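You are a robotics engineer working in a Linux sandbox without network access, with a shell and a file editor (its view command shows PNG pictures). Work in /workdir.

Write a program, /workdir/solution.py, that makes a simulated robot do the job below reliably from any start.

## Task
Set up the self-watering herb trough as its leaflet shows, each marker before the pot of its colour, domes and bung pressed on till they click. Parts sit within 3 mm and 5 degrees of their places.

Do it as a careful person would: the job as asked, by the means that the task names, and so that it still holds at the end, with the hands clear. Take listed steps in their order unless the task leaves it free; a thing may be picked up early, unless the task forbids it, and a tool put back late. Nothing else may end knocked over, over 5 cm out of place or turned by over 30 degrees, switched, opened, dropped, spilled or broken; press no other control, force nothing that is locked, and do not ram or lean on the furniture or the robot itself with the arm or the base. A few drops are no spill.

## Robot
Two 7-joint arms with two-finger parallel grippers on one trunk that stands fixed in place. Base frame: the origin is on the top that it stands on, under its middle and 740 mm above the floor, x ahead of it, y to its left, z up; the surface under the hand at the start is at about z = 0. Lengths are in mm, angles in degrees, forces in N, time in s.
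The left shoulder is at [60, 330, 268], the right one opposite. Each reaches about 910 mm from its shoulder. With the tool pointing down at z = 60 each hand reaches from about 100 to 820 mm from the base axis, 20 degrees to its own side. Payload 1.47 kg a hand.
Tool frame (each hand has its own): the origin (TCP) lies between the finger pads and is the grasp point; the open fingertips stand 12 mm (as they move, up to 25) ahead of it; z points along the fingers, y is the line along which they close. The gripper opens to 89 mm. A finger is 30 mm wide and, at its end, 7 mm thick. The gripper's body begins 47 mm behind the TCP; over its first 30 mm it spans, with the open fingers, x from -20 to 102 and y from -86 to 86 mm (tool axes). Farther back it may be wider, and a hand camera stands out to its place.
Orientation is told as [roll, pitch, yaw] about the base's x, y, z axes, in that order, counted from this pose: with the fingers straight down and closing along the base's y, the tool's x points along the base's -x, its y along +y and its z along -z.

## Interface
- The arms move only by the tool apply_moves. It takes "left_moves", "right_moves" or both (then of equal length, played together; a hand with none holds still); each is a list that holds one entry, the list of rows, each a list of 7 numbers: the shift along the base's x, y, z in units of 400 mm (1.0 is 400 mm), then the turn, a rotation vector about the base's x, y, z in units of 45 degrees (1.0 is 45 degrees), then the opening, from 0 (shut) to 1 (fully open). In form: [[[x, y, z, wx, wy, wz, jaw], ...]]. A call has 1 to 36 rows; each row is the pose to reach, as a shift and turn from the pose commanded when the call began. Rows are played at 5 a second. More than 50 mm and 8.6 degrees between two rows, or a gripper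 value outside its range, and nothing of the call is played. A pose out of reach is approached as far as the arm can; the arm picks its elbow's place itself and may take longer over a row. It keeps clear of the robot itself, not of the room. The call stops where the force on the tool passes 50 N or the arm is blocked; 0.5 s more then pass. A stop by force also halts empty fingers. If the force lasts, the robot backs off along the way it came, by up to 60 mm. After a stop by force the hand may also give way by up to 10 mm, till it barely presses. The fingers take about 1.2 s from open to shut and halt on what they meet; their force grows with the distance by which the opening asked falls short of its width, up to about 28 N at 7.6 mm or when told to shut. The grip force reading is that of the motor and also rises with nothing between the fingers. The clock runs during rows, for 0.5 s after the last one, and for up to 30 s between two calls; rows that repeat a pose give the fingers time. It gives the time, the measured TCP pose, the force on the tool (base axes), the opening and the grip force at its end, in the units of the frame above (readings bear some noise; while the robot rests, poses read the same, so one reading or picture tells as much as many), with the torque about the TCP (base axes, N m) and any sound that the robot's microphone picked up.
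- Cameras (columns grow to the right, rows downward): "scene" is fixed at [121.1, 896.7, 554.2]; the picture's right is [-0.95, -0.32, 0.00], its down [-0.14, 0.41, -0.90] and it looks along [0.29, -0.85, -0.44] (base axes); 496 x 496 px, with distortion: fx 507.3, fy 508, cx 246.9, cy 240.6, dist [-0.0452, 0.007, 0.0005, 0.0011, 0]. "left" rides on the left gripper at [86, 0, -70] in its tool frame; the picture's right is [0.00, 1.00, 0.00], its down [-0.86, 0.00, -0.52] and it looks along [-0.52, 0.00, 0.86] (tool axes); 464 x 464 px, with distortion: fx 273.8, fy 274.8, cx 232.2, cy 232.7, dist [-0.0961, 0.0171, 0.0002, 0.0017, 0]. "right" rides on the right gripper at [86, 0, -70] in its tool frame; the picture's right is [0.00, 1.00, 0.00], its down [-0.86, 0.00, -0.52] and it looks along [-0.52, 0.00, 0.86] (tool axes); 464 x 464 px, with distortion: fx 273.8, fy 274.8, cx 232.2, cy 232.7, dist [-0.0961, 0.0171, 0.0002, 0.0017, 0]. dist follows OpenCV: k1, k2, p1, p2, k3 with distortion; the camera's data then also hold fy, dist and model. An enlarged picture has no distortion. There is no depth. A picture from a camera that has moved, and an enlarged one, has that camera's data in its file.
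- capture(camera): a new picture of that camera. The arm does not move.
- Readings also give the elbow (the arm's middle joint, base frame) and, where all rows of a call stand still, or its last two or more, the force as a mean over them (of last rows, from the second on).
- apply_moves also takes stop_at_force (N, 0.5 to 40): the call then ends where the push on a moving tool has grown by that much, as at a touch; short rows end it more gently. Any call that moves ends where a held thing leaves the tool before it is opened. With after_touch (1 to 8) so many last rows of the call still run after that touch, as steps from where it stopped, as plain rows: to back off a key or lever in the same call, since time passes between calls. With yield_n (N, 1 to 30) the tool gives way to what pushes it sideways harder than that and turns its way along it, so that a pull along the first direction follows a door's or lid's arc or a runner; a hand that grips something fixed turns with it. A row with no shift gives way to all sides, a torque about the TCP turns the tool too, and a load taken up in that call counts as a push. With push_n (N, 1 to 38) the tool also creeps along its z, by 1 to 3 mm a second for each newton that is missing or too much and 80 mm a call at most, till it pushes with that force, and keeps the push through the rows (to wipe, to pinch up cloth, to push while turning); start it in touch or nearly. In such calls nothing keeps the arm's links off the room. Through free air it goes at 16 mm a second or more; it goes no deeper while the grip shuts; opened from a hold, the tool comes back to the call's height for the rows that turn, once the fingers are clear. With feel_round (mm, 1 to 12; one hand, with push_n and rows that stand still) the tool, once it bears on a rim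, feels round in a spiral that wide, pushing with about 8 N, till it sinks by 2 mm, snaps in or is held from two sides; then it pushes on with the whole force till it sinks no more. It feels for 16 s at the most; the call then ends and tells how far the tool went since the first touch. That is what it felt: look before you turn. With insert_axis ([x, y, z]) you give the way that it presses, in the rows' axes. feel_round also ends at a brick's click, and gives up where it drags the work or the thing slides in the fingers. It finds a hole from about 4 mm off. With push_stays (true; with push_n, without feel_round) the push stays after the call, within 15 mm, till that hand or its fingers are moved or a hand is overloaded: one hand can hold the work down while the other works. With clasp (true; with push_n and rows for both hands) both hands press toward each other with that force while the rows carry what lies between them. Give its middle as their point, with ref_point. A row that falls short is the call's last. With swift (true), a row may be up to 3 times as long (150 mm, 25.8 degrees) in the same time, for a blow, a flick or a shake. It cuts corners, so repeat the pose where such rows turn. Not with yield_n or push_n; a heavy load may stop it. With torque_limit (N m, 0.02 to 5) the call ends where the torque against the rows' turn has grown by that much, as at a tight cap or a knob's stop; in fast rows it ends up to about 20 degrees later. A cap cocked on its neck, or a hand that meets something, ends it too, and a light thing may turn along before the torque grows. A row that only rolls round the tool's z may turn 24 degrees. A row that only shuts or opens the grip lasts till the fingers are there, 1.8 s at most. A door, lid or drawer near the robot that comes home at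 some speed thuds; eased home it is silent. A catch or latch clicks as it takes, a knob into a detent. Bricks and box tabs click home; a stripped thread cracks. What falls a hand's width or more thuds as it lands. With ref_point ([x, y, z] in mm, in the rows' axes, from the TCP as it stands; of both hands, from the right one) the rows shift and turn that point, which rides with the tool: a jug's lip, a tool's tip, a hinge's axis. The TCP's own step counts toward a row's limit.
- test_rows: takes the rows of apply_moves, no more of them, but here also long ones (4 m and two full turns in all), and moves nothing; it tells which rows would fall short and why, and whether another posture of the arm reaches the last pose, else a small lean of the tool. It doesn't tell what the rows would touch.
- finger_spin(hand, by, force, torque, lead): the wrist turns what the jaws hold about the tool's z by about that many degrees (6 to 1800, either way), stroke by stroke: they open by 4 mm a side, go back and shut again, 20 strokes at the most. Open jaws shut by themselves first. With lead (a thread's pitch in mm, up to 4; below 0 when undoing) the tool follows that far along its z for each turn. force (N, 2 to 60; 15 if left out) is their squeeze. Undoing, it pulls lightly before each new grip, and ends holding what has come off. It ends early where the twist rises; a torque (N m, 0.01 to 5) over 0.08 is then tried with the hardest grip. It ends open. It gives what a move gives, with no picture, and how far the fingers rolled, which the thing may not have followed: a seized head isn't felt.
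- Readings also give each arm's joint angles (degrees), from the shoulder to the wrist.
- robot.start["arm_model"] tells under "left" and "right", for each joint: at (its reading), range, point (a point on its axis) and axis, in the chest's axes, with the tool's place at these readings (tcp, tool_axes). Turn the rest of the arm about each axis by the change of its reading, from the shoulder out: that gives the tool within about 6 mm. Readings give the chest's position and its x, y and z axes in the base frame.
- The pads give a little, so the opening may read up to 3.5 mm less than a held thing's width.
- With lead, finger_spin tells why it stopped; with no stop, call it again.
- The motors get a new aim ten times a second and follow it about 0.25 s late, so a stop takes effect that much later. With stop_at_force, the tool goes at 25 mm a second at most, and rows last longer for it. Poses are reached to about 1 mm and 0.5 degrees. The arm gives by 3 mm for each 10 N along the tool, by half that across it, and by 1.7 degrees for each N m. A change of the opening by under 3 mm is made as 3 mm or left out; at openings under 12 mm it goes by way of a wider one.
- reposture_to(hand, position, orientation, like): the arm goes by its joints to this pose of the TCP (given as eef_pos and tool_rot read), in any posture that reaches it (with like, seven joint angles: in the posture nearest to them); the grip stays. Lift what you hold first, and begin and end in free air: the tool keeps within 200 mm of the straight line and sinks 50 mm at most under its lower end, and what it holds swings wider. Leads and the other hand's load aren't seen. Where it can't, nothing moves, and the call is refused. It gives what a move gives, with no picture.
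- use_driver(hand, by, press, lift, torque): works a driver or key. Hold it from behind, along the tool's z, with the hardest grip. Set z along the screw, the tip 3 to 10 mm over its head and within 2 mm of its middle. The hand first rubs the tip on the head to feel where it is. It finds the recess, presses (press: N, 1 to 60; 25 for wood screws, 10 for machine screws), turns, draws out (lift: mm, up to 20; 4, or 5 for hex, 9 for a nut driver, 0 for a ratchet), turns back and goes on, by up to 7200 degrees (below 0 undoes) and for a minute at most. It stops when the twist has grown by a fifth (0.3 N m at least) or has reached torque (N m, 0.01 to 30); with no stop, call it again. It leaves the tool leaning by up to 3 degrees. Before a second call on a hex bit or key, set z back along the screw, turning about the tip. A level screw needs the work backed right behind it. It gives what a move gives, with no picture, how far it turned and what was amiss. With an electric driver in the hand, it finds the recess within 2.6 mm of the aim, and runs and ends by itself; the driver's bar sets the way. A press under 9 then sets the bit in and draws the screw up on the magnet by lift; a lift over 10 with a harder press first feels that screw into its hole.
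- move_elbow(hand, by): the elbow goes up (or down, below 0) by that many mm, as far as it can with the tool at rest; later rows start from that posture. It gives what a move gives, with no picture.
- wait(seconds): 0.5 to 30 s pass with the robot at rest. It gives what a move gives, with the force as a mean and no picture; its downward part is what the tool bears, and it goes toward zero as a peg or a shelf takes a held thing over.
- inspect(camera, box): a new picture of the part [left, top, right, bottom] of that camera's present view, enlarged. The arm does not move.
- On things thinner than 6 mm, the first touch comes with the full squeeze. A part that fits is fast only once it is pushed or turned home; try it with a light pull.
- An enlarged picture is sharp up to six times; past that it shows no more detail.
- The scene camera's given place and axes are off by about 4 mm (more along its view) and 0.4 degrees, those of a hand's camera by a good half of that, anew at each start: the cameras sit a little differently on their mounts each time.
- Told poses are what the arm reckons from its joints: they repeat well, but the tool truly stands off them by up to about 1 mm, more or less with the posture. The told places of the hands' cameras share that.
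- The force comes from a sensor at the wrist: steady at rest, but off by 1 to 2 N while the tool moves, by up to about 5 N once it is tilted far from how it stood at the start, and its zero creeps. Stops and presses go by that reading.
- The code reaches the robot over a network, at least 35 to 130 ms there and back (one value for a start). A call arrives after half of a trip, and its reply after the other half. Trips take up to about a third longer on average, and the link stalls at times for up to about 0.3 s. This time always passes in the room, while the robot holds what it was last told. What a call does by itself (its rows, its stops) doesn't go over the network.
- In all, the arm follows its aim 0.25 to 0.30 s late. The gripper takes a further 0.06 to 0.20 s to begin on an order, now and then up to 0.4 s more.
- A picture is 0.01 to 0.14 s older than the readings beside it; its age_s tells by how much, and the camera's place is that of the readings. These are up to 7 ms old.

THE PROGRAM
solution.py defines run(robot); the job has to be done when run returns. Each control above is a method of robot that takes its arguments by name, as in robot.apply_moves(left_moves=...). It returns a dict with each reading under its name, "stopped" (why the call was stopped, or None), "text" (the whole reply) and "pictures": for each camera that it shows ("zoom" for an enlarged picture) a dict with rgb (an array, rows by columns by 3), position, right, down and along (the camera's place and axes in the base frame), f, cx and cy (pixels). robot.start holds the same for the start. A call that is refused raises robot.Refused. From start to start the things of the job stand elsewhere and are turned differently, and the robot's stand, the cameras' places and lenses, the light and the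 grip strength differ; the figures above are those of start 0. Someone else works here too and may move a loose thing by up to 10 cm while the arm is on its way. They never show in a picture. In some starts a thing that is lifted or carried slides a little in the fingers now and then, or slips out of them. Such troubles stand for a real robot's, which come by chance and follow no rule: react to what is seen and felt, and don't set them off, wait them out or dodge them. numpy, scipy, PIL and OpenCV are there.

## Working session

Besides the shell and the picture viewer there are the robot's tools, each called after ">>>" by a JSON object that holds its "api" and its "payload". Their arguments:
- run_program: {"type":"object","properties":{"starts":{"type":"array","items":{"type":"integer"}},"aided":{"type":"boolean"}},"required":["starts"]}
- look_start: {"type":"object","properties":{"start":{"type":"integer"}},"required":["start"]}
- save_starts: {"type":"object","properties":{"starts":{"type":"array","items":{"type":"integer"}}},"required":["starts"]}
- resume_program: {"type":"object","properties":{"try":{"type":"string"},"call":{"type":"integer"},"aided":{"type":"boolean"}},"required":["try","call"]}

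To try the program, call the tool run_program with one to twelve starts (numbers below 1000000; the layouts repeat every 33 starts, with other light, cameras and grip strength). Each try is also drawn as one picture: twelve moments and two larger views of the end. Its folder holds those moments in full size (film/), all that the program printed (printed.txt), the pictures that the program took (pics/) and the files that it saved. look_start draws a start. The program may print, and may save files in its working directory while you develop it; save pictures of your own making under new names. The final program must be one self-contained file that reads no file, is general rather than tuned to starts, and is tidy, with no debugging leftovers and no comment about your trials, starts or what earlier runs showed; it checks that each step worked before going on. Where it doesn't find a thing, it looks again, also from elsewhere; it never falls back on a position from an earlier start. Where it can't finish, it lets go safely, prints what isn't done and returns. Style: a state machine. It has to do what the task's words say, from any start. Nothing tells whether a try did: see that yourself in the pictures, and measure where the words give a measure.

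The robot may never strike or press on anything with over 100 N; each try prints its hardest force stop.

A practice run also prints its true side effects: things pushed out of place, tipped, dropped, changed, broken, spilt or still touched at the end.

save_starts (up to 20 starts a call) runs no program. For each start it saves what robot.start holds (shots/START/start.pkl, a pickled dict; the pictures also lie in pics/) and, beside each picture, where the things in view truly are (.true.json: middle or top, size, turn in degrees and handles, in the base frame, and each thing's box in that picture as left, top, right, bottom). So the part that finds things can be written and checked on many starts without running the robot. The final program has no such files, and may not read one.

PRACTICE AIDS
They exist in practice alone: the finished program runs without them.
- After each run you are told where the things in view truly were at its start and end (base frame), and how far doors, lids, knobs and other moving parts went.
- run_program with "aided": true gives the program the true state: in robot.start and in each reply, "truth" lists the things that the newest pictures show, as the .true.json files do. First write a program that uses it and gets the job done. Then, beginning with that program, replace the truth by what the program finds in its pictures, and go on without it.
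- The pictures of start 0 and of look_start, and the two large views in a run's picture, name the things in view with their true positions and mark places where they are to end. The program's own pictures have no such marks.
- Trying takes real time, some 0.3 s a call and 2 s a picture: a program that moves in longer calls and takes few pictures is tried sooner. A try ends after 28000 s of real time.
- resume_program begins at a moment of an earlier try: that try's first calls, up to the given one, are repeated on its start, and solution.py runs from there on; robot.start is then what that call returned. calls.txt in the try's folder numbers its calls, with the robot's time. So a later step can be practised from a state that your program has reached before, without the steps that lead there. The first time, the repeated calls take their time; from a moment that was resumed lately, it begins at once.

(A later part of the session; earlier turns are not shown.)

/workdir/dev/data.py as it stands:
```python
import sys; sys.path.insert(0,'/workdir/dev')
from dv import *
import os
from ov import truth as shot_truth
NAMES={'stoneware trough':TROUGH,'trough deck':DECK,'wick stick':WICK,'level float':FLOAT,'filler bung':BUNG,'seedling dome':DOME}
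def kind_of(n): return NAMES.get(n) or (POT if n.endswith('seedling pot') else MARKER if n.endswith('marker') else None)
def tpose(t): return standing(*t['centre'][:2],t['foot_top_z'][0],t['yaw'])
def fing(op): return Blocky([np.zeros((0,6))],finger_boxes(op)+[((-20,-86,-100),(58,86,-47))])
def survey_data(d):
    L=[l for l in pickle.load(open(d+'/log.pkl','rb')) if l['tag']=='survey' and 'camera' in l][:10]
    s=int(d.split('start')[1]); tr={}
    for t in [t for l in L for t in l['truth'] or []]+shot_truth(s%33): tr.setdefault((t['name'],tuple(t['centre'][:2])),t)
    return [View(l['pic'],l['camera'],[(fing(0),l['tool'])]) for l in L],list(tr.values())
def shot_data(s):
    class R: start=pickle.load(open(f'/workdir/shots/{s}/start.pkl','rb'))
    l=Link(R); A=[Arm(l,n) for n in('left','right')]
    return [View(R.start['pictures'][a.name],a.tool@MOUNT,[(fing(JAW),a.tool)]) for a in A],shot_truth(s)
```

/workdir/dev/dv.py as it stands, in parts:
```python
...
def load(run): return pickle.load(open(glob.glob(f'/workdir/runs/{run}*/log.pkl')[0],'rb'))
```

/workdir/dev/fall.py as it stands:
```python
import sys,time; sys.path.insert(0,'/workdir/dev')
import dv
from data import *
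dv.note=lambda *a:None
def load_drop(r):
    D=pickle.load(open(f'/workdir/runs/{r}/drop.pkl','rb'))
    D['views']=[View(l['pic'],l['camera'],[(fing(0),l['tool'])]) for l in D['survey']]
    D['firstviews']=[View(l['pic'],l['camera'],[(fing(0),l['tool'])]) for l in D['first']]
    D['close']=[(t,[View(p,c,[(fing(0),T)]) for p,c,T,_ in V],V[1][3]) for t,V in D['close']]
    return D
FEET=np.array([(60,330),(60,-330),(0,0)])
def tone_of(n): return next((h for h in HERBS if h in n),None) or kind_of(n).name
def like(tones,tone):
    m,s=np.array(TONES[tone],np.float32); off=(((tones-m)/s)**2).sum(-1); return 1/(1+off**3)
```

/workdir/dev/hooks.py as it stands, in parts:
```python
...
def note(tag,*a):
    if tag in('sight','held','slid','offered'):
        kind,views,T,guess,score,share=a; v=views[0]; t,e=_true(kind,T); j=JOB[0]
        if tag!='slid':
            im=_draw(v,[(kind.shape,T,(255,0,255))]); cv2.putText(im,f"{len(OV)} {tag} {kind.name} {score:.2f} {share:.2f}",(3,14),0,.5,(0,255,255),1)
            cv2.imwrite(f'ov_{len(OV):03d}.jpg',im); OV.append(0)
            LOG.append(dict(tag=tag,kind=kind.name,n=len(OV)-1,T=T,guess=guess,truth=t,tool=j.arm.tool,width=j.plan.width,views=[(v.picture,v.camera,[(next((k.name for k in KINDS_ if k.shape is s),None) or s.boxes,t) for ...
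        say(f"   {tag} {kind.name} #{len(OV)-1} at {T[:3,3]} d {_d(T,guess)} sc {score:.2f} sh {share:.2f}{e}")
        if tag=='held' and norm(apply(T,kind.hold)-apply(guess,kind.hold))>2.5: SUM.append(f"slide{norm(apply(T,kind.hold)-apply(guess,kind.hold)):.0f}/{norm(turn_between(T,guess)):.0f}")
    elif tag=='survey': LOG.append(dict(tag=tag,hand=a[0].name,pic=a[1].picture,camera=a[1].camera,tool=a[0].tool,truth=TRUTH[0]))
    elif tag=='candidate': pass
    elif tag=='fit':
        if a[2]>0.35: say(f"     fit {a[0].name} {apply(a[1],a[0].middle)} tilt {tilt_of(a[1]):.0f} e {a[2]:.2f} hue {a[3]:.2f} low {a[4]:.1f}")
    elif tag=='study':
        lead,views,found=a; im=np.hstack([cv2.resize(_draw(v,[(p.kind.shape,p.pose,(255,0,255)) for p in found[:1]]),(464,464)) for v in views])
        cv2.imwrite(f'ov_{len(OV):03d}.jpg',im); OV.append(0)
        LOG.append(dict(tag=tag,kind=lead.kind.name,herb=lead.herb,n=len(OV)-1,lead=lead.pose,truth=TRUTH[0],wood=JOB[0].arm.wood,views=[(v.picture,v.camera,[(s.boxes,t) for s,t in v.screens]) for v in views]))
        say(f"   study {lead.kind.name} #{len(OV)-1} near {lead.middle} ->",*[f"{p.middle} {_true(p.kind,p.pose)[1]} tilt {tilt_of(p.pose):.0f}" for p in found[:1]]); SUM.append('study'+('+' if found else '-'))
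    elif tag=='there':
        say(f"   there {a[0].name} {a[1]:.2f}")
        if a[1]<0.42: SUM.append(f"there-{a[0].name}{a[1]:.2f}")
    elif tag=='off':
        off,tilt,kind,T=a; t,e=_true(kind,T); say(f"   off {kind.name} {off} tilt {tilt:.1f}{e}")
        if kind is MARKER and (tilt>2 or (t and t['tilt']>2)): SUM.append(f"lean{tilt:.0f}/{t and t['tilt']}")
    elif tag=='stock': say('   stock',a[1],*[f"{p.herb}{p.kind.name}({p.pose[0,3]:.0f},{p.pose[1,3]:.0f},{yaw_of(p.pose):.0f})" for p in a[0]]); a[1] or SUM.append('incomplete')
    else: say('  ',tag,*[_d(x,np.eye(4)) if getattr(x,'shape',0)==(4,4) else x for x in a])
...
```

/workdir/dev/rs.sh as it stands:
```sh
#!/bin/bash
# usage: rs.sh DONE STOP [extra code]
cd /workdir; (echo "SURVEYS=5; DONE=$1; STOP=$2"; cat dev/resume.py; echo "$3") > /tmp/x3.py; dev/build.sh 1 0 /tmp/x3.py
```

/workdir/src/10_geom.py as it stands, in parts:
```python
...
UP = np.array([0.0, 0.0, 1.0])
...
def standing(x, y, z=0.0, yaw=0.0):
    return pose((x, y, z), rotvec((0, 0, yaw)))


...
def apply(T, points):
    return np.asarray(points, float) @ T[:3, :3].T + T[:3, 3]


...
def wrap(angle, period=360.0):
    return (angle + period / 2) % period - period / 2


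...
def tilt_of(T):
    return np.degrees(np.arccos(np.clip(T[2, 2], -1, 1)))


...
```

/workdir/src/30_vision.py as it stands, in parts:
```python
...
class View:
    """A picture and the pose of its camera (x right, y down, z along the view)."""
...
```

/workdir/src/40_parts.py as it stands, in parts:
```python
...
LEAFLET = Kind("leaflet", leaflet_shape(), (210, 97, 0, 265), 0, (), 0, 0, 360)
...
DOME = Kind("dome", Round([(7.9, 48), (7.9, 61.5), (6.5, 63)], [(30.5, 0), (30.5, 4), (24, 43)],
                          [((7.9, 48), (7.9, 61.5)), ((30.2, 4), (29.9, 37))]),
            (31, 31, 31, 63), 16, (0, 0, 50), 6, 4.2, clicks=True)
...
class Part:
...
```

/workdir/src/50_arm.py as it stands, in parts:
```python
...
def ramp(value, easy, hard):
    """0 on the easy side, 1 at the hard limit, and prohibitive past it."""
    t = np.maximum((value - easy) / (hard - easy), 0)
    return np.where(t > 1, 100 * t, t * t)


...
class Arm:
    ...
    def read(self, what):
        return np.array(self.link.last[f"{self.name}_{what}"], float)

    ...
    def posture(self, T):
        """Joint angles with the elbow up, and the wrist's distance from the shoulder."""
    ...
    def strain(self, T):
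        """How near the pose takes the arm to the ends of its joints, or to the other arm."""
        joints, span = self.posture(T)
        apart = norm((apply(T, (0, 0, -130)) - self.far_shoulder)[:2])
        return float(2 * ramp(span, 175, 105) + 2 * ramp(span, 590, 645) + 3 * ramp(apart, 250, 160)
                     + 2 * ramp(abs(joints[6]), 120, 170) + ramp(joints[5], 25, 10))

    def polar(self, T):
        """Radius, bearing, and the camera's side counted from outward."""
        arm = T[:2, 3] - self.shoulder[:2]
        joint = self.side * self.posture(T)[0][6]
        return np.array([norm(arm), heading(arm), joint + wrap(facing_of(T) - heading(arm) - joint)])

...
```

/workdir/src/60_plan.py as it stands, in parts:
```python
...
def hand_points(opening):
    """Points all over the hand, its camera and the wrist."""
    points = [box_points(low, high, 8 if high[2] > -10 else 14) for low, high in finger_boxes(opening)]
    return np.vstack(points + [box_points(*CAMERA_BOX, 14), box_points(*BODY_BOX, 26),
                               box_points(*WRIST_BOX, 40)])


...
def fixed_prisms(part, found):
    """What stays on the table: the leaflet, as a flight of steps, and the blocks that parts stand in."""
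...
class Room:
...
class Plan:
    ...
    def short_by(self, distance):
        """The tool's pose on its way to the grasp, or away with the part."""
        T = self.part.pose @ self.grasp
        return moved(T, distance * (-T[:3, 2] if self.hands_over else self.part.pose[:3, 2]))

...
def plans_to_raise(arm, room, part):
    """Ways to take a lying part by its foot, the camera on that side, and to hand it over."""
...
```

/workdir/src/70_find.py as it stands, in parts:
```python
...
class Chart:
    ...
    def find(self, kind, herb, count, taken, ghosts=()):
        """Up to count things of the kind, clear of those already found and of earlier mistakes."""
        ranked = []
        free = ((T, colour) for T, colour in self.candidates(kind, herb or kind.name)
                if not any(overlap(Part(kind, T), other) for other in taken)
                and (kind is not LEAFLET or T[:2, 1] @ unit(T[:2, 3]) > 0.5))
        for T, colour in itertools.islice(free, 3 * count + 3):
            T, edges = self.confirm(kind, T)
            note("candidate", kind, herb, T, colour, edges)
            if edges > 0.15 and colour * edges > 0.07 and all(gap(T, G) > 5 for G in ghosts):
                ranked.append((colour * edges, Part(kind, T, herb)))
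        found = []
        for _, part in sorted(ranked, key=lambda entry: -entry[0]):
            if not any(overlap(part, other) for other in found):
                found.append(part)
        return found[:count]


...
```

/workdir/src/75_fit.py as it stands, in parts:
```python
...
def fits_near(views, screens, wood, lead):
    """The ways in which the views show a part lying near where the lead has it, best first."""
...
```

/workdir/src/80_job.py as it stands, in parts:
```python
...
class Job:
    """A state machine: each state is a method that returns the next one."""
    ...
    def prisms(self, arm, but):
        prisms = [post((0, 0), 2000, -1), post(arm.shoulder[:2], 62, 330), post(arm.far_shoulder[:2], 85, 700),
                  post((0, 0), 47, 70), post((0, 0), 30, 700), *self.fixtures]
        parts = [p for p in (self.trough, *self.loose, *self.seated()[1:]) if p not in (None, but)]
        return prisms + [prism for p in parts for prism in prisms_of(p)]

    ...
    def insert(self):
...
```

```bash
cd /workdir; sed -E 's/ +/ /g; s/\[ /[/g' runs/029_start116/log.txt | grep -v '^ slid' | cut -c1-240; cat dev/ovs.py
```

```text
 LYING basil marker [439.0, 177.0, 2.0] 90
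 stock True trough(327,51,-94) leaflet(645,66,-90) basilmarker(427,149,127)
 test every row is in reach
== basil marker t=515.9 left cost 2.23 w 2.8 lean 10 polar [413. -27. -27.] [294. -38. -56.] q [-41. -13. -3. 103. -1. 91. 1.]
 sight marker #0 at [434.2 155.8 5.6] d [7. 6.6 0.6] [0.8 -0.8 -3. ] sc 0.10 sh 0.57 TRUE err [-5.1 -21.6 27.6] tilt 1.1/90
 sight marker #1 at [431.4 161.9 5.6] d [4.2 12.8 0.6] [-0.7 -0.3 -7.2] sc 0.24 sh 0.49 TRUE err [-7.7 -14.8 27.6] tilt 0.8/90
 >>> locate -> survey t=520.8
 stock True trough(327,51,-94) leaflet(645,67,-90) basilmarker(423,153,122)
 test every row is in reach
== basil marker t=564.9 left cost 3.07 w 2.8 lean 15 polar [409. -26. -32.] [295. -38. -56.] q [-43. -13. -2. 103. -0. 91. 0.]
 sight marker #2 at [431.2 159.8 4.6] d [8.4 6.4 -0.4] [0.7 -3. 2.6] sc 0.09 sh 0.50 TRUE err [-9.1 -17.5 26.5] tilt 3.1/90
 sight marker #3 at [431. 159.4 5.6] d [8.2 6. 0.6] [0.9 0.9 -4.5] sc 0.23 sh 0.47 TRUE err [-7.6 -18. 27.6] tilt 1.3/90
 >>> locate -> survey t=571.0
 stock False trough(326,51,-94) leaflet(644,67,-91)
 stock False trough(326,51,-94) leaflet(644,66,-91)
 >>> survey -> hunt t=653.1
 fit marker [437.5 176.9 -0.5] tilt 90 e 0.82 hue 0.42 low -1.9
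 fit marker [437.5 176.9 -0.5] tilt 90 e 0.82 hue 0.42 low -2.0
 fit marker [437.5 176.9 -0.5] tilt 90 e 0.82 hue 0.42 low -2.0
 fit marker [437.5 176.9 -0.4] tilt 90 e 0.82 hue 0.42 low -1.9
 fit marker [437.5 176.9 -0.4] tilt 90 e 0.82 hue 0.42 low -1.9
 fit marker [437.5 176.9 -0.5] tilt 90 e 0.82 hue 0.42 low -1.9
 fit marker [437.5 176.9 -0.4] tilt 90 e 0.82 hue 0.42 low -1.9
 fit marker [437.5 177. -0.3] tilt 90 e 0.82 hue 0.42 low -2.0
 fit marker [437.5 176.9 -0.3] tilt 90 e 0.82 hue 0.42 low -1.9
 study marker #4 near [422.8 153.4 29. ] -> [437.5 176.9 1.5] TRUE err [-1.5 -0.1 -0.5] tilt 89.8/90 tilt 90
 test every row is in reach
== basil marker t=704.0 left cost 1.66 w 12 lean 90 polar [417. -20. 50.] RAISE q [-44. -13. -1. 103. -0. 91. 0.]
 sight marker #5 at [459. 189.5 0.4] d [0.7 0.5 -1.1] [0.1 0.5 0.2] sc 0.93 sh 1.00 TRUE err [-0.8 0.4 -1.4] tilt 89.4/90
 there marker 0.91
 l 711.9 n1 {'stop_at_force': 5} err [0.7 0.2 2.4] [-0.1 -0.1 0.2] F [0.4 0.1 0.1] op 22.7 0.4 stopped in row 3 (left hand): the force on the tool changed by as much as was asked; the commanded pose now lies on the row's line, as far along 
 >>> lift -> offer t=717.7
 offered marker #6 at [291.1 -8.9 321.1] d [0.4 0.7 -1. ] [0.2 -0.8 0.1] sc 0.75 sh 0.00 TRUE err [-0.3 0. -0.9] tilt 0.9/1
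 test every row is in reach
== basil marker t=736.1 right cost 2.25 w 2.8 lean 0 polar [395. 54. 81.] [538. 64. 22.] q [16. -16. 27. 93. 8. 102. -62.]
 sight marker #7 at [291.3 -9.4 321.8] d [0.2 -0.5 0.7] [0.2 0.6 0. ] sc 0.91 sh 0.98 TRUE err [0.2 -0.5 -0.2] tilt 0.3/1
 there marker 0.95
 r 743.1 n1 {'stop_at_force': 8} err [-0.2 0.1 0.4] [0. -0.1 -0. ] F [0.7 0.1 0.4] op 18.8 0.0
 sight deck #8 at [328.5 51.3 39.1] d [2.1 0.1 -0.9] [-0. 0. 0.] sc 0.95 sh 0.98 TRUE err [0.5 -0.7 -0.9] tilt 0.0/0
 sight deck #9 at [328.6 51.5 39. ] d [0.1 0.2 -1. ] [-0. 0.1 0.1] sc 0.81 sh 0.91 TRUE err [0.6 -0.5 -1. ] tilt 0.1/0
 r 774.8 n11 {'stop_at_force': 11} err [0.3 0.5 5.4] [-0.2 0.1 0.1] F [0.6 -0.2 1. ] op 2.8 25.4 stopped in row 12 (right hand): the force on the tool changed by as much as was asked; the commanded pose now lies on the row's line, as far al
 in [0.2 0.4 0.4]
 MARKER basil marker [295.0, 156.0, 72.0] 0 None
 sight deck #10 at [328.5 51.2 39.3] d [0. -0.2 -0.7] [-0.2 0. -0.1] sc 0.71 sh 0.86 TRUE err [0.5 -0.7 -0.7] tilt 0.2/0
 sight marker #11 at [296.1 156.6 48.4] d [1.2 1. 1.3] [-0.2 -0.9 0.3] sc 0.94 sh 0.94 TRUE err [0.8 0.7 0.4] tilt 0.9/0
 off marker [-0.7 0.3 0.1] tilt 0.6 TRUE err [0.2 0.2 -0.9] tilt 0.6/0
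 sight deck #12 at [327.9 51.5 38.8] d [-0.6 0.4 -1.2] [-0. -0. -0.] sc 0.83 sh 0.88 TRUE err [-0.1 -0.5 -1.2] tilt 0.0/0
 sight marker #13 at [294.9 156.1 46.6] d [0.5 0.3 -0.1] [-0.6 -0.1 0.2] sc 0.81 sh 0.92 TRUE err [-0.2 0.3 -1.4] tilt 0.6/0
 off marker [-0.6 0.3 -0.1] tilt 0.5 TRUE err [-0.3 0.3 -1.3] tilt 0.5/0
 sight deck #14 at [328. 51.5 39.8] d [0.1 -0. -0.2] [-0. -0.1 0.1] sc 0.89 sh 0.95 TRUE err [0. -0.5 -0.2] tilt 0.1/0
 sight bung #15 at [299.9 -62.9 39.6] d [-0.2 0.2 -0.2] [-0. 0.1 -0. ] sc 0.82 sh 0.89 TRUE err [-0.1 0.2 -0.4] tilt 0.0/0
 off bung [-0.2 -0.2 -0.2] tilt 0.1 TRUE err [-0.1 0.2 -0.4] tilt 0.0/0
 sight deck #16 at [327.5 51.3 43.2] d [-0.6 -0.2 3.2] [0.1 -0.1 -0. ] sc 0.71 sh 0.80 TRUE err [-0.5 -0.7 3.2] tilt 0.1/0
 sight float #17 at [348.7 -68.3 10.9] d [1.4 -0.2 -0.2] [-0.2 -0.2 -0. ] sc 0.85 sh 0.99 TRUE err [1.5 -0.2 2.4] tilt 0.3/0
 off float [-0.1 1.2 -0.2] tilt 0.3 TRUE err [1.5 -0.2 2.4] tilt 0.3/0
import sys,cv2,numpy as np
r=sys.argv[1]; ims=[cv2.resize(cv2.imread(f'/workdir/runs/{r}/ov_{int(n):03d}.jpg'),(400,400)) for n in sys.argv[2:]]
c=4 if len(ims)>6 else 3 if len(ims)>4 else len(ims)
ims+=[ims[0]*0]*(-len(ims)%c)
cv2.imwrite('/tmp/a.png',np.vstack([np.hstack(ims[i:i+c]) for i in range(0,len(ims),c)]))
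```

View /workdir/runs/029_start116/film.png

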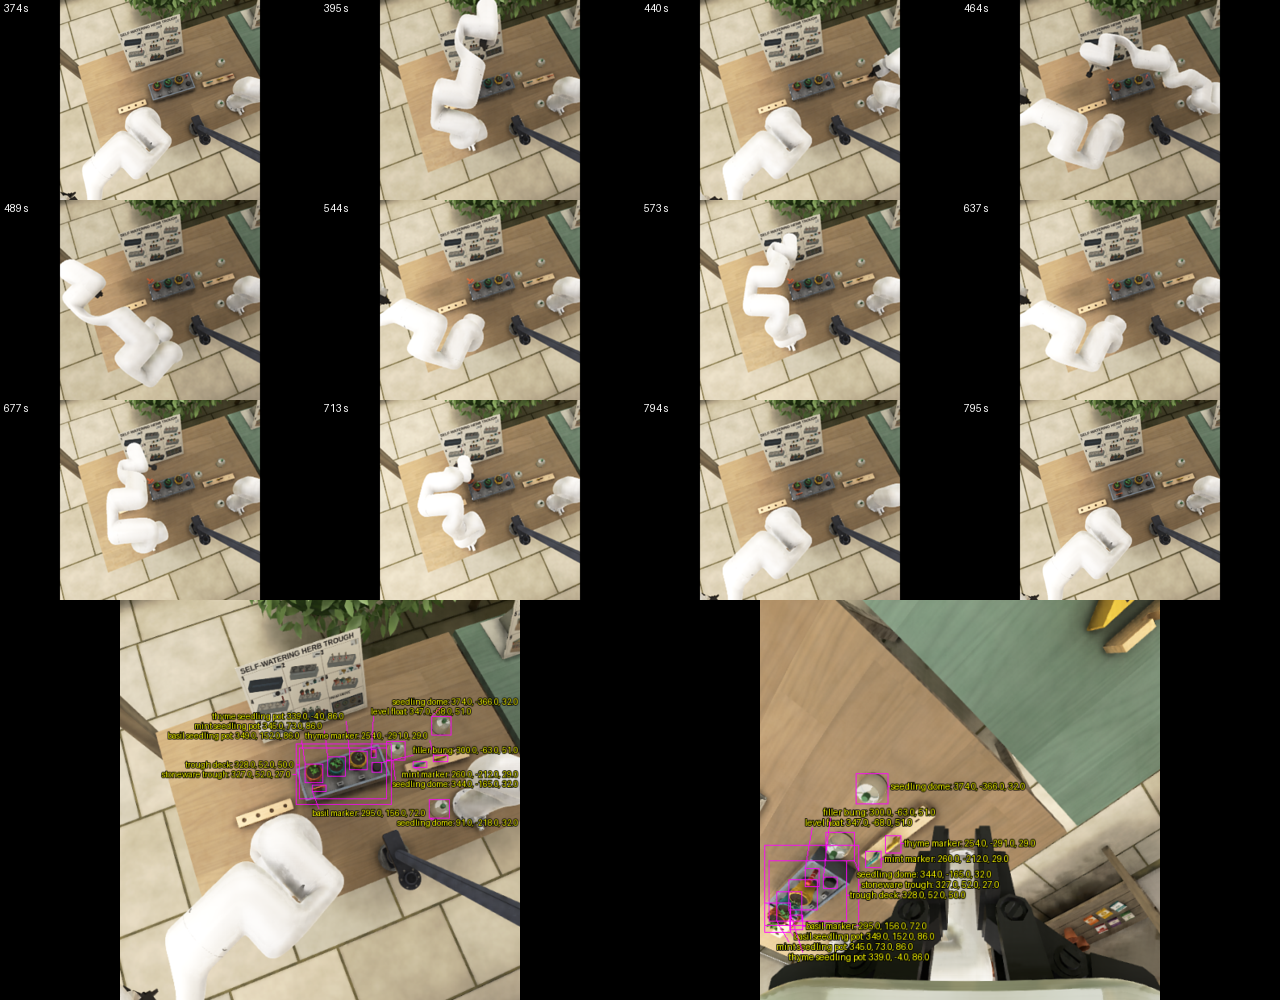

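```bash
cd /workdir; sed -i 's/all(gap(T, G) > 5 for G in ghosts)/all(gap(T, G) > 15 for G in ghosts)/' src/70_find.py; dev/rs.sh 14 15; cat > dev/lg.sh <<'E'
#!/bin/bash
# usage: lg.sh run [grep-regex] [width] - compact log
sed -E 's/ +/ /g; s/\[ /[/g; s/stopped in row [0-9]+ \([a-z]+ hand\): the force on the tool changed by as much as was asked.*/touch/' /workdir/runs/$1/log.txt | grep -v '^ slid\|^ fit \|^ test every' | grep -E "${2:-.}" | cut -c1-${3:-200}
E
chmod +x dev/lg.sh
```

```text
(no output)
```

>>> {"api": "resume_program", "payload": {"try": "025_start128", "call": 438, "aided": true}}

```text
start 128: the program ran to its end; ended at 1481 s after 356 calls; force stops 0; side effects: none; picture: runs/030_start128/film.png
truly, at the start (base frame, mm): stoneware trough middle [272.0, -106.0, 27.0], turned -76.0 degrees; trough deck middle [455.0, -168.0, 10.0], turned -98.0 degrees; wick stick middle [341.0, 263.0, 39.0], turned -85.0 degrees; basil seedling pot middle [346.0, 377.0, 38.0], turned 165.0 degrees; basil marker middle [288.0, -555.0, 29.0], turned -86.0 degrees; wick stick middle [345.0, 213.0, 39.0], turned -85.0 degrees; mint seedling pot middle [183.0, 256.0, 38.0], turned 15.0 degrees; mint marker middle [278.0, -396.0, 29.0], turned -86.0 degrees; wick stick middle [349.0, 163.0, 39.0], turned -85.0 degrees; thyme seedling pot middle [478.0, 89.0, 38.0], turned -116.0 degrees; thyme marker middle [283.0, -476.0, 29.0], turned -86.0 degrees; level float middle [353.0, 113.0, 48.0], turned -85.0 degrees; seedling dome middle [424.0, -426.0, 32.0], turned 12.0 degrees; seedling dome middle [459.0, -583.0, 32.0], turned 108.0 degrees; filler bung middle [528.0, -487.0, 11.0], turned -76.0 degrees; herb trough leaflet middle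 [648.0, -123.0, 133.0], turned -91.0 degrees
truly, at the end (base frame, mm): stoneware trough middle [272.0, -106.0, 27.0], turned -76.0 degrees; trough deck middle [273.0, -107.0, 50.0], turned -76.0 degrees; basil seedling pot middle [263.0, -4.0, 86.0], turned 85.0 degrees; basil marker middle [210.0, -18.0, 72.0], turned 104.0 degrees; mint seedling pot middle [281.0, -79.0, 86.0], turned -16.0 degrees; mint marker middle [228.0, -93.0, 72.0], turned 104.0 degrees; thyme seedling pot middle [300.0, -157.0, 86.0], turned -162.0 degrees; thyme marker middle [247.0, -169.0, 72.0], turned 104.0 degrees; level float middle [327.0, -215.0, 51.0], turned -116.0 degrees; seedling dome middle [516.0, -395.0, 26.0], turned 106.0 degrees; seedling dome middle [281.0, -79.0, 128.0], turned 58.0 degrees; seedling dome middle [263.0, -4.0, 128.0], turned -162.0 degrees; filler bung middle [281.0, -224.0, 51.0], turned -48.0 degrees; label block middle [284.0, -476.0, 9.0], turned -86.0 degrees
Not done: dome
LYING(g dome,[516, -395, 26],133) incomplete incomplete survey>hunt study+ choose>survey incomplete incomplete survey>hunt study+ choose>survey incomplete incomplete survey>hunt study+ choose>survey incomplete incomplete survey>hunt study+ choose>survey incomplete incomplete survey>hunt study+ choose>survey incomplete incomplete survey>finish leans [0, 0, 0] real 635
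```

```bash
cd /workdir; dev/lg.sh 030_start128 . 330 | head -12
```

```text
 MARKER basil marker [210.0, -18.0, 72.0] 0 None
 MARKER mint marker [228.0, -93.0, 72.0] 0 None
 MARKER thyme marker [247.0, -169.0, 72.0] 0 None
 LYING seedling dome [516.0, -395.0, 26.0] 133
 stock False trough(273,-105,-76) leaflet(647,-124,-91)
 stock False trough(273,-105,-76) leaflet(647,-120,-91)
 >>> survey -> hunt t=842.9
 study dome #0 near [513. -394. 31.5] -> [516.3 -393.6 26. ] TRUE err [0.3 1.4 0. ] tilt 132.4/133 tilt 132
 >>> choose -> survey t=871.8
 stock False trough(273,-105,-76) leaflet(648,-123,-91)
 stock False trough(273,-104,-76) leaflet(647,-120,-91)
 >>> survey -> hunt t=969.0
```

```bash
cd /workdir; sed -i "s/lead=lead.pose,truth=TRUTH\[0\]/lead=lead.pose,found=[p.pose for p in found],truth=TRUTH[0]/" dev/hooks.py; cat > /tmp/t6.py <<'E'
import sys; sys.path.insert(0,"/workdir/dev")
from fall import *
l=[l for l in load('030_start128') if l['tag']=='study'][0]
V=[View(p,c) for p,c,_ in l['views']]
part=fits_near(V,[],l['wood'],Part(DOME,l['lead']))[0]; print(part.pose)
class R: start=pickle.load(open(f'shots/0/start.pkl','rb'))
J=Job(R)
for arm in J.arms:
    room=Room(J.prisms(arm,None))
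    for p in plans_to_raise(arm,room,part):
        T=p.short_by(0); pts=apply(T,hand_points(p.spread)-3.5*UP)
        print(arm.name,p.lean,round(p.cost,1),round(arm.strain(T),1),arm.posture(T),arm.polar(T),round(180-tilt_of(T)),pts[:,2].min())
E
python /tmp/t6.py
```

```text
[[   0.31    0.64    0.7   494.13]
 [   0.95   -0.21   -0.22 -386.55]
 [   0.      0.74   -0.67   47.27]
 [   0.      0.      0.      1.  ]]
left 80 995.7 989.9 (array([  44.14,   80.58,    0.  ,   29.28,    0.  ,  102.19, -147.8 ]), np.float64(862.0655566151634)) [ 848.42  -57.68 -118.74] 59 7.560559040924545
left 90 870.1 866.1 (array([  45.46,   79.02,    0.  ,   29.28,    0.  ,   93.9 , -146.54]), np.float64(828.0203812554772)) [ 847.37  -57.74 -118.69] 50 8.601937465668811
left 100 748.1 743.6 (array([  47.17,   77.81,    0.  ,   29.28,    0.  ,   85.41, -144.49]), np.float64(794.3476350624562)) [ 846.28  -57.81 -118.62] 42 10.02281107853969
left 110 634.8 626.2 (array([  49.23,   77.04,    0.  ,   29.28,    0.  ,   76.82, -141.48]), np.float64(762.1017388723983)) [ 845.18  -57.89 -118.54] 34 11.780007353806816
right 80 210.1 2.4 (array([   1.25,   62.99,    0.  ,   59.97,    0.  ,  114.38, -169.25]), np.float64(615.4709424717203)) [457.26  -7.16 190.74] 59 7.560559040924545
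right 90 6.0 1.8 (array([   1.89,   50.88,    0.  ,   77.8 ,    0.  ,   99.21, -167.72]), np.float64(576.370589032889)) [455.99  -7.12 190.7 ] 50 8.601937465668811
right 100 4.3 1.9 (array([  -1.7 ,   39.22,    0.  ,   93.14,    0.  ,   83.15, -168.5 ]), np.float64(531.6648331051432)) [454.72  -7.32 183.42] 37 15.042762792823893
right 110 3.8 1.8 (array([  -1.42,   30.52,    0.  ,  105.94,    0.  ,   69.41, -166.89]), np.float64(487.1346244335874)) [453.05  -7.3  183.4 ] 28 16.94657417178989
```

```bash
cd /workdir; grep -v " fit " runs/030_start128/log.txt | sed -n 7,16p | cut -c1-300; cat >> /tmp/t6.py <<'E'
J.fixtures=fixed_prisms(Part(LEAFLET,standing(647,-120,0,-91)),[])
arm=J.arms[1]; room=Room(J.prisms(arm,None))
for p in plans_to_raise(arm,room,part): print(p.cost)
print(J.arms[1].link.robot.start['arm_model']['right'].keys(), J.arms[1].link.robot.start['arm_model']['right']['range'])
E
python /tmp/t6.py | tail -6
```

```text
  >>> survey -> hunt t=842.9
   study dome #0 near [ 513.  -394.    31.5] -> [ 516.3 -393.6   26. ]  TRUE err [0.3 1.4 0. ] tilt 132.4/133 tilt 132
  >>> choose -> survey t=871.8
   stock False trough(273,-105,-76) leaflet(648,-123,-91)
   stock False trough(273,-104,-76) leaflet(647,-120,-91)
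  >>> survey -> hunt t=969.0
   study dome #1 near [ 516.3 -393.6   26. ] -> [ 516.  -393.6   26. ]  TRUE err [0.  1.4 0. ] tilt 132.3/133 tilt 132
  >>> choose -> survey t=999.2
   stock False trough(273,-105,-76) leaflet(647,-124,-91)
   stock False trough(273,-105,-76) leaflet(647,-120,-91)
right 110 3.8 1.8 (array([  -1.42,   30.52,    0.  ,  105.94,    0.  ,   69.41, -166.89]), np.float64(487.1346244335874)) [453.05  -7.3  183.4 ] 28 16.94657417178989
222.1328645316276
221.261934083919
219.12386961778788
206.7307783293745
dict_keys(['at', 'range', 'point', 'axis', 'slides', 'tcp', 'tool_axes']) [[-175.0, 175.0], [-116.0, 118.0], [-175.0, 175.0], [-3.0, 181.0], [-175.0, 175.0], [-95.0, 178.0], [-175.0, 175.0]]
```

```bash
cd /workdir; python - <<'E'
p='src/50_arm.py'; s=open(p).read()
def rep(a,b,n=1):
    global s
    assert s.count(a)==n,(a,s.count(a)); s=s.replace(a,b)
rep('''                     + 2 * ramp(abs(joints[6]), 120, 170) + ramp(joints[5], 25, 10))''','''                     + 3 * ramp(abs(joints[6]), 120, 181) + 10 * (abs(joints[6]) > 170) + ramp(joints[5], 25, 10))''')
rep('''        joint = self.side * self.posture(T)[0][6]
''','''        joint, now = self.side * self.posture(T)[0][6], self.side * self.read("joint angles")[6]
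        if min(abs(joint), abs(now)) > 160:
            joint = now + wrap(joint - now)
''')
open(p,'w').write(s)
E
python /tmp/t6.py | tail -5; dev/rs.sh 14 15 "SURVEYS=3"
```

```text
17.297932815934843
15.648427648473772
14.636698579929757
13.839658374639425
dict_keys(['at', 'range', 'point', 'axis', 'slides', 'tcp', 'tool_axes']) [[-175.0, 175.0], [-116.0, 118.0], [-175.0, 175.0], [-3.0, 181.0], [-175.0, 175.0], [-95.0, 178.0], [-175.0, 175.0]]
```

>>> {"api": "resume_program", "payload": {"try": "025_start128", "call": 438, "aided": true}}

```text
start 128: the program ran to its end; ended at 1044 s after 140 calls; force stops 0; side effects: none; picture: runs/031_start128/film.png
truly, at the start (base frame, mm): stoneware trough middle [272.0, -106.0, 27.0], turned -76.0 degrees; trough deck middle [455.0, -168.0, 10.0], turned -98.0 degrees; wick stick middle [341.0, 263.0, 39.0], turned -85.0 degrees; basil seedling pot middle [346.0, 377.0, 38.0], turned 165.0 degrees; basil marker middle [288.0, -555.0, 29.0], turned -86.0 degrees; wick stick middle [345.0, 213.0, 39.0], turned -85.0 degrees; mint seedling pot middle [183.0, 256.0, 38.0], turned 15.0 degrees; mint marker middle [278.0, -396.0, 29.0], turned -86.0 degrees; wick stick middle [349.0, 163.0, 39.0], turned -85.0 degrees; thyme seedling pot middle [478.0, 89.0, 38.0], turned -116.0 degrees; thyme marker middle [283.0, -476.0, 29.0], turned -86.0 degrees; level float middle [353.0, 113.0, 48.0], turned -85.0 degrees; seedling dome middle [424.0, -426.0, 32.0], turned 12.0 degrees; seedling dome middle [459.0, -583.0, 32.0], turned 108.0 degrees; filler bung middle [528.0, -487.0, 11.0], turned -76.0 degrees; herb trough leaflet middle [648.0, -123.0, 133.0], turned -91.0 degrees
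truly, at the end (base frame, mm): stoneware trough middle [272.0, -106.0, 27.0], turned -76.0 degrees; trough deck middle [273.0, -107.0, 50.0], turned -76.0 degrees; basil seedling pot middle [263.0, -4.0, 86.0], turned 85.0 degrees; basil marker middle [210.0, -18.0, 72.0], turned 104.0 degrees; mint seedling pot middle [281.0, -80.0, 86.0], turned -16.0 degrees; mint marker middle [228.0, -94.0, 72.0], turned 104.0 degrees; thyme seedling pot middle [301.0, -157.0, 86.0], turned -163.0 degrees; thyme marker middle [247.0, -169.0, 72.0], turned 104.0 degrees; level float middle [327.0, -215.0, 51.0], turned -116.0 degrees; seedling dome middle [301.0, -157.0, 128.0], turned 172.0 degrees; seedling dome middle [281.0, -80.0, 128.0], turned 58.0 degrees; seedling dome middle [263.0, -4.0, 128.0], turned -162.0 degrees; filler bung middle [281.0, -224.0, 51.0], turned -48.0 degrees
The herb trough is set up.
LYING(g dome,[516, -395, 26],133) incomplete incomplete survey>hunt study+ |do(c14) lift>offer |do leans [0, 0, 0] real 309
```

```bash
cd /workdir; dev/lg.sh 031_start128 . 220 | tail -n +7; python dev/ovs.py 031_start128 1 2 3 4 5 6 7 8
```

```text
 >>> survey -> hunt t=843.7
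 study dome #0 near [513. -394. 31.5] -> [516.2 -393.3 26. ] TRUE err [0.2 1.7 0. ] tilt 132.3/133 tilt 132
== dome t=894.1 right cost 13.83 w 60 lean 110 polar [453. -8. 170.] RAISE q [-44. -14. -0. 103. -0. 90. 0.]
 sight dome #1 at [493.3 -386.2 44.8] d [-0.6 0.2 -2.4] [0.1 0.2 0. ] sc 0.63 sh 0.81 TRUE err [-0.5 1.8 -2.5] tilt 132.5/133
 there dome 0.65
 r 911.9 n2 {'stop_at_force': 5} err [0.6 -0.2 0.6] [-0. -0.1 -0.1] F [0.4 0.2 0. ] op 71.3 0.0
 >>> lift -> offer t=917.1
 offered dome #2 at [302. 1.5 312.6] d [2.7 0.5 -2.6] [3.3 -0.3 -2.8] sc 0.45 sh 0.00 TRUE err [1.2 0.9 -0.8] tilt 13.4/13
 test left hand would fall short: row 13, 14 (row 13: the arm would meet the other arm; short by 18.0 mm and 2.0 degrees; another posture of the arm reaches the last pose)
 test left hand would fall short: row 13, 14 (row 13: the arm would meet the other arm; short by 46.0 mm and 4.0 degrees; no clear posture reaches the last pose from here; it does with the tool turned by [7.0, -13.0, -3.
== dome t=945.4 left cost 0.98 w 16 lean -12 polar [386. -54. 7.] [534. -64. 3.] q [13. -17. 29. 92. 8. 103. -62.]
 sight dome #3 at [301.8 1.4 312.5] d [-0.2 -0.1 -0.1] [0.5 0.2 0.6] sc 0.49 sh 0.56 TRUE err [1. 0.5 -0.8] tilt 13.0/13
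 there dome 0.48
 l 954.4 n1 {'stop_at_force': 8} err [0.5 0.4 0.2] [-0.1 0.2 -0.2] F [0.2 -0.8 0.2] op 32.0 0.1
 held dome #4 at [297.1 3.8 381.8] d [-0.7 -0.7 -0.3] [-0.5 0.7 -0.4] sc 0.52 sh 0.65 TRUE err [0.7 0.2 -1.5] tilt 12.7/13
 sight deck #5 at [273.6 -107.7 39.6] d [0.9 -3.1 -0.4] [0.3 0.3 -0. ] sc 0.68 sh 0.79 TRUE err [0.6 -0.8 -0.4] tilt 0.4/0
 there pot 0.79
 held dome #6 at [299.2 -154.3 167.7] d [-1. -1.2 -0.2] [-1.2 1. -0.3] sc 0.67 sh 0.76 TRUE err [0.4 0.3 -1.8] tilt 1.1/1
 held dome #7 at [300.4 -157. 108.1] d [-1. -1.1 -0.1] [-1.1 1. -0.3] sc 0.73 sh 0.79 TRUE err [0.4 -0.2 -1.4] tilt 0.4/0
 l 986.7 n8 {'stop_at_force': 11} err [1.4 -1.3 7.4] [-0.2 -0.1 0.2] F [0. -0.2 1.3] op 16.0 27.9 touch
 in [1.6 -1.5 2.5]
 sight deck #8 at [272.9 -106.9 40.2] d [-0.5 0.7 0.2] [0.2 0.2 0.2] sc 0.56 sh 0.58 TRUE err [-0.1 0.1 0.2] tilt 0.3/0
 sight dome #9 at [300.6 -156.6 95.6] d [0.8 -0.6 0.7] [-0.2 -0.2 -0. ] sc 0.70 sh 0.85 TRUE err [-0.4 0.4 -1.9] tilt 0.0/0
 off dome [-0.4 0.7 0.7] tilt 0.2 TRUE err [-0.4 0.4 -1.9] tilt 0.0/0
 l 996.9 n7 {'stop_at_force': 4} err [0.1 -0.2 6.4] [-0.1 -0.1 -0. ] F [0.1 0.1 1. ] op 0.0 22.3 touch
 l 999.1 n6 {'push_n': 15} err [1.6 -1.3 -0.3] [-0.4 0. -0. ] F [-2.2 2.2 15.7] op 0.0 21.8
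 l 1001.4 n6 {'push_n': 24} err [0.2 -0.3 -0.6] [-0.1 -0. -0.1] F [-3.4 3.7 23.8] op 0.0 21.8 heard: snap
 l 1003.0 n3 err [-1.7 1.9 -14. ] [0.4 0. 0.1] F [0.2 -0.3 0. ] op 0.0 22.8
 sight deck #10 at [274.4 -106.5 39.7] d [1.7 0.2 -0.3] [-0.1 -0.1 0.2] sc 0.70 sh 0.87 TRUE err [1.4 0.5 -0.3] tilt 0.1/0
 sight marker #11 at [210.4 -17.4 46.9] d [-0.1 0. -0.5] [0.3 -0. -0.5] sc 0.81 sh 0.90 TRUE err [0.4 0.5 -1.1] tilt 0.2/0
 off marker [0.1 0.1 -0.1] tilt 0.1 TRUE err [0.5 0.5 -0.6] tilt 0.1/0
 sight deck #12 at [273.4 -106.9 39.5] d [-1.1 -0.3 -0.5] [-0.2 0. -0.3] sc 0.70 sh 0.71 TRUE err [0.4 0.2 -0.5] tilt 0.2/0
 sight dome #13 at [262.3 -4.2 94. ] d [-0. 0.1 -0.1] [0.1 -0. -0. ] sc 0.75 sh 0.85 TRUE err [-0.7 -0.2 -2.5] tilt 0.1/0
 off dome [0. -0.1 -0.1] tilt 0.1 TRUE err [-0.7 -0.2 -2.5] tilt 0.1/0
 sight deck #14 at [273.1 -106.6 40.4] d [-0.2 0.5 0.4] [-0.1 0.4 0.5] sc 0.69 sh 0.72 TRUE err [0.2 0.4 0.4] tilt 0.4/0
 sight marker #15 at [228.2 -93.4 47.8] d [-0.3 -0. -0.9] [0.4 -0.3 -1. ] sc 0.80 sh 0.93 TRUE err [0.2 0.5 -0.2] tilt 0.3/0
 off marker [0.1 -0.2 -0. ] tilt 0.5 TRUE err [0.5 0.6 0.6] tilt 0.3/0
 sight deck #16 at [273. -106.9 40.4] d [0.1 -0.2 0.4] [-0.3 0.3 -0.4] sc 0.66 sh 0.66 TRUE err [0.1 0.2 0.4] tilt 0.4/0
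 sight dome #17 at [281.2 -79.8 94.6] d [0.1 0.1 -0.6] [0.2 -0.3 0. ] sc 0.76 sh 0.82 TRUE err [0.2 0.2 -1.9] tilt 0.1/0
 off dome [-0. -0.1 -0.6] tilt 0.3 TRUE err [0.2 0.2 -1.9] tilt 0.1/0
 sight deck #18 at [274.2 -107. 41.4] d [1.3 0. 1.4] [0.2 0.3 -0.9] sc 0.72 sh 0.77 TRUE err [1.2 -0.1 1.4] tilt 0.4/0
 sight marker #19 at [247.2 -169.1 48.3] d [-0.4 -0.3 -1.1] [-0.1 -0.3 0.7] sc 0.84 sh 0.98 TRUE err [0.2 -0.2 0.3] tilt 0.1/0
 off marker [0.1 -0.2 -0. ] tilt 0.3 TRUE err [0.6 -0. 1.4] tilt 0.2/0
 sight deck #20 at [273.5 -107.1 40.6] d [-0.4 -0.2 0.6] [0.3 0.5 0.3] sc 0.67 sh 0.56 TRUE err [0.6 -0.2 0.6] tilt 0.6/0
 sight dome #21 at [300.5 -157. 94.6] d [0.3 -0.3 -0.5] [-0.3 -0.4 0. ] sc 0.77 sh 0.86 TRUE err [-0.5 -0. -1.9] tilt 0.1/0
 off dome [0. -0.1 -0.5] tilt 0.5 TRUE err [-0.5 -0. -1.9] tilt 0.1/0
 sight deck #22 at [272.2 -106.9 39.2] d [-1. 0. -0.8] [0.2 -0.2 0.8] sc 0.80 sh 0.79 TRUE err [-0.8 0.1 -0.8] tilt 0.3/0
 sight bung #23 at [280.4 -224.5 38.8] d [-0. -0. -0.] [-0.1 0.1 -0. ] sc 0.86 sh 0.95 TRUE err [-0.6 -0.5 -1.2] tilt 0.2/0
 off bung [-0. 0. -0.] tilt 0.1 TRUE err [-0.6 -0.5 -1.2] tilt 0.2/0
 sight deck #24 at [271.6 -107.2 37.6] d [-0.7 -0.5 -2.4] [0.2 -0.1 -0.1] sc 0.78 sh 0.83 TRUE err [-1.4 -0.2 -2.4] tilt 0.2/0
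 sight float #25 at [325.3 -215.5 5.3] d [-1.5 -0.6 0.1] [-0.5 1. 0. ] sc 0.81 sh 0.97 TRUE err [-1. -0.3 -3.2] tilt 1.0/0
 off float [0. -0.4 0.1] tilt 1.1 TRUE err [-1. -0.3 -3.2] tilt 1.0/0
```

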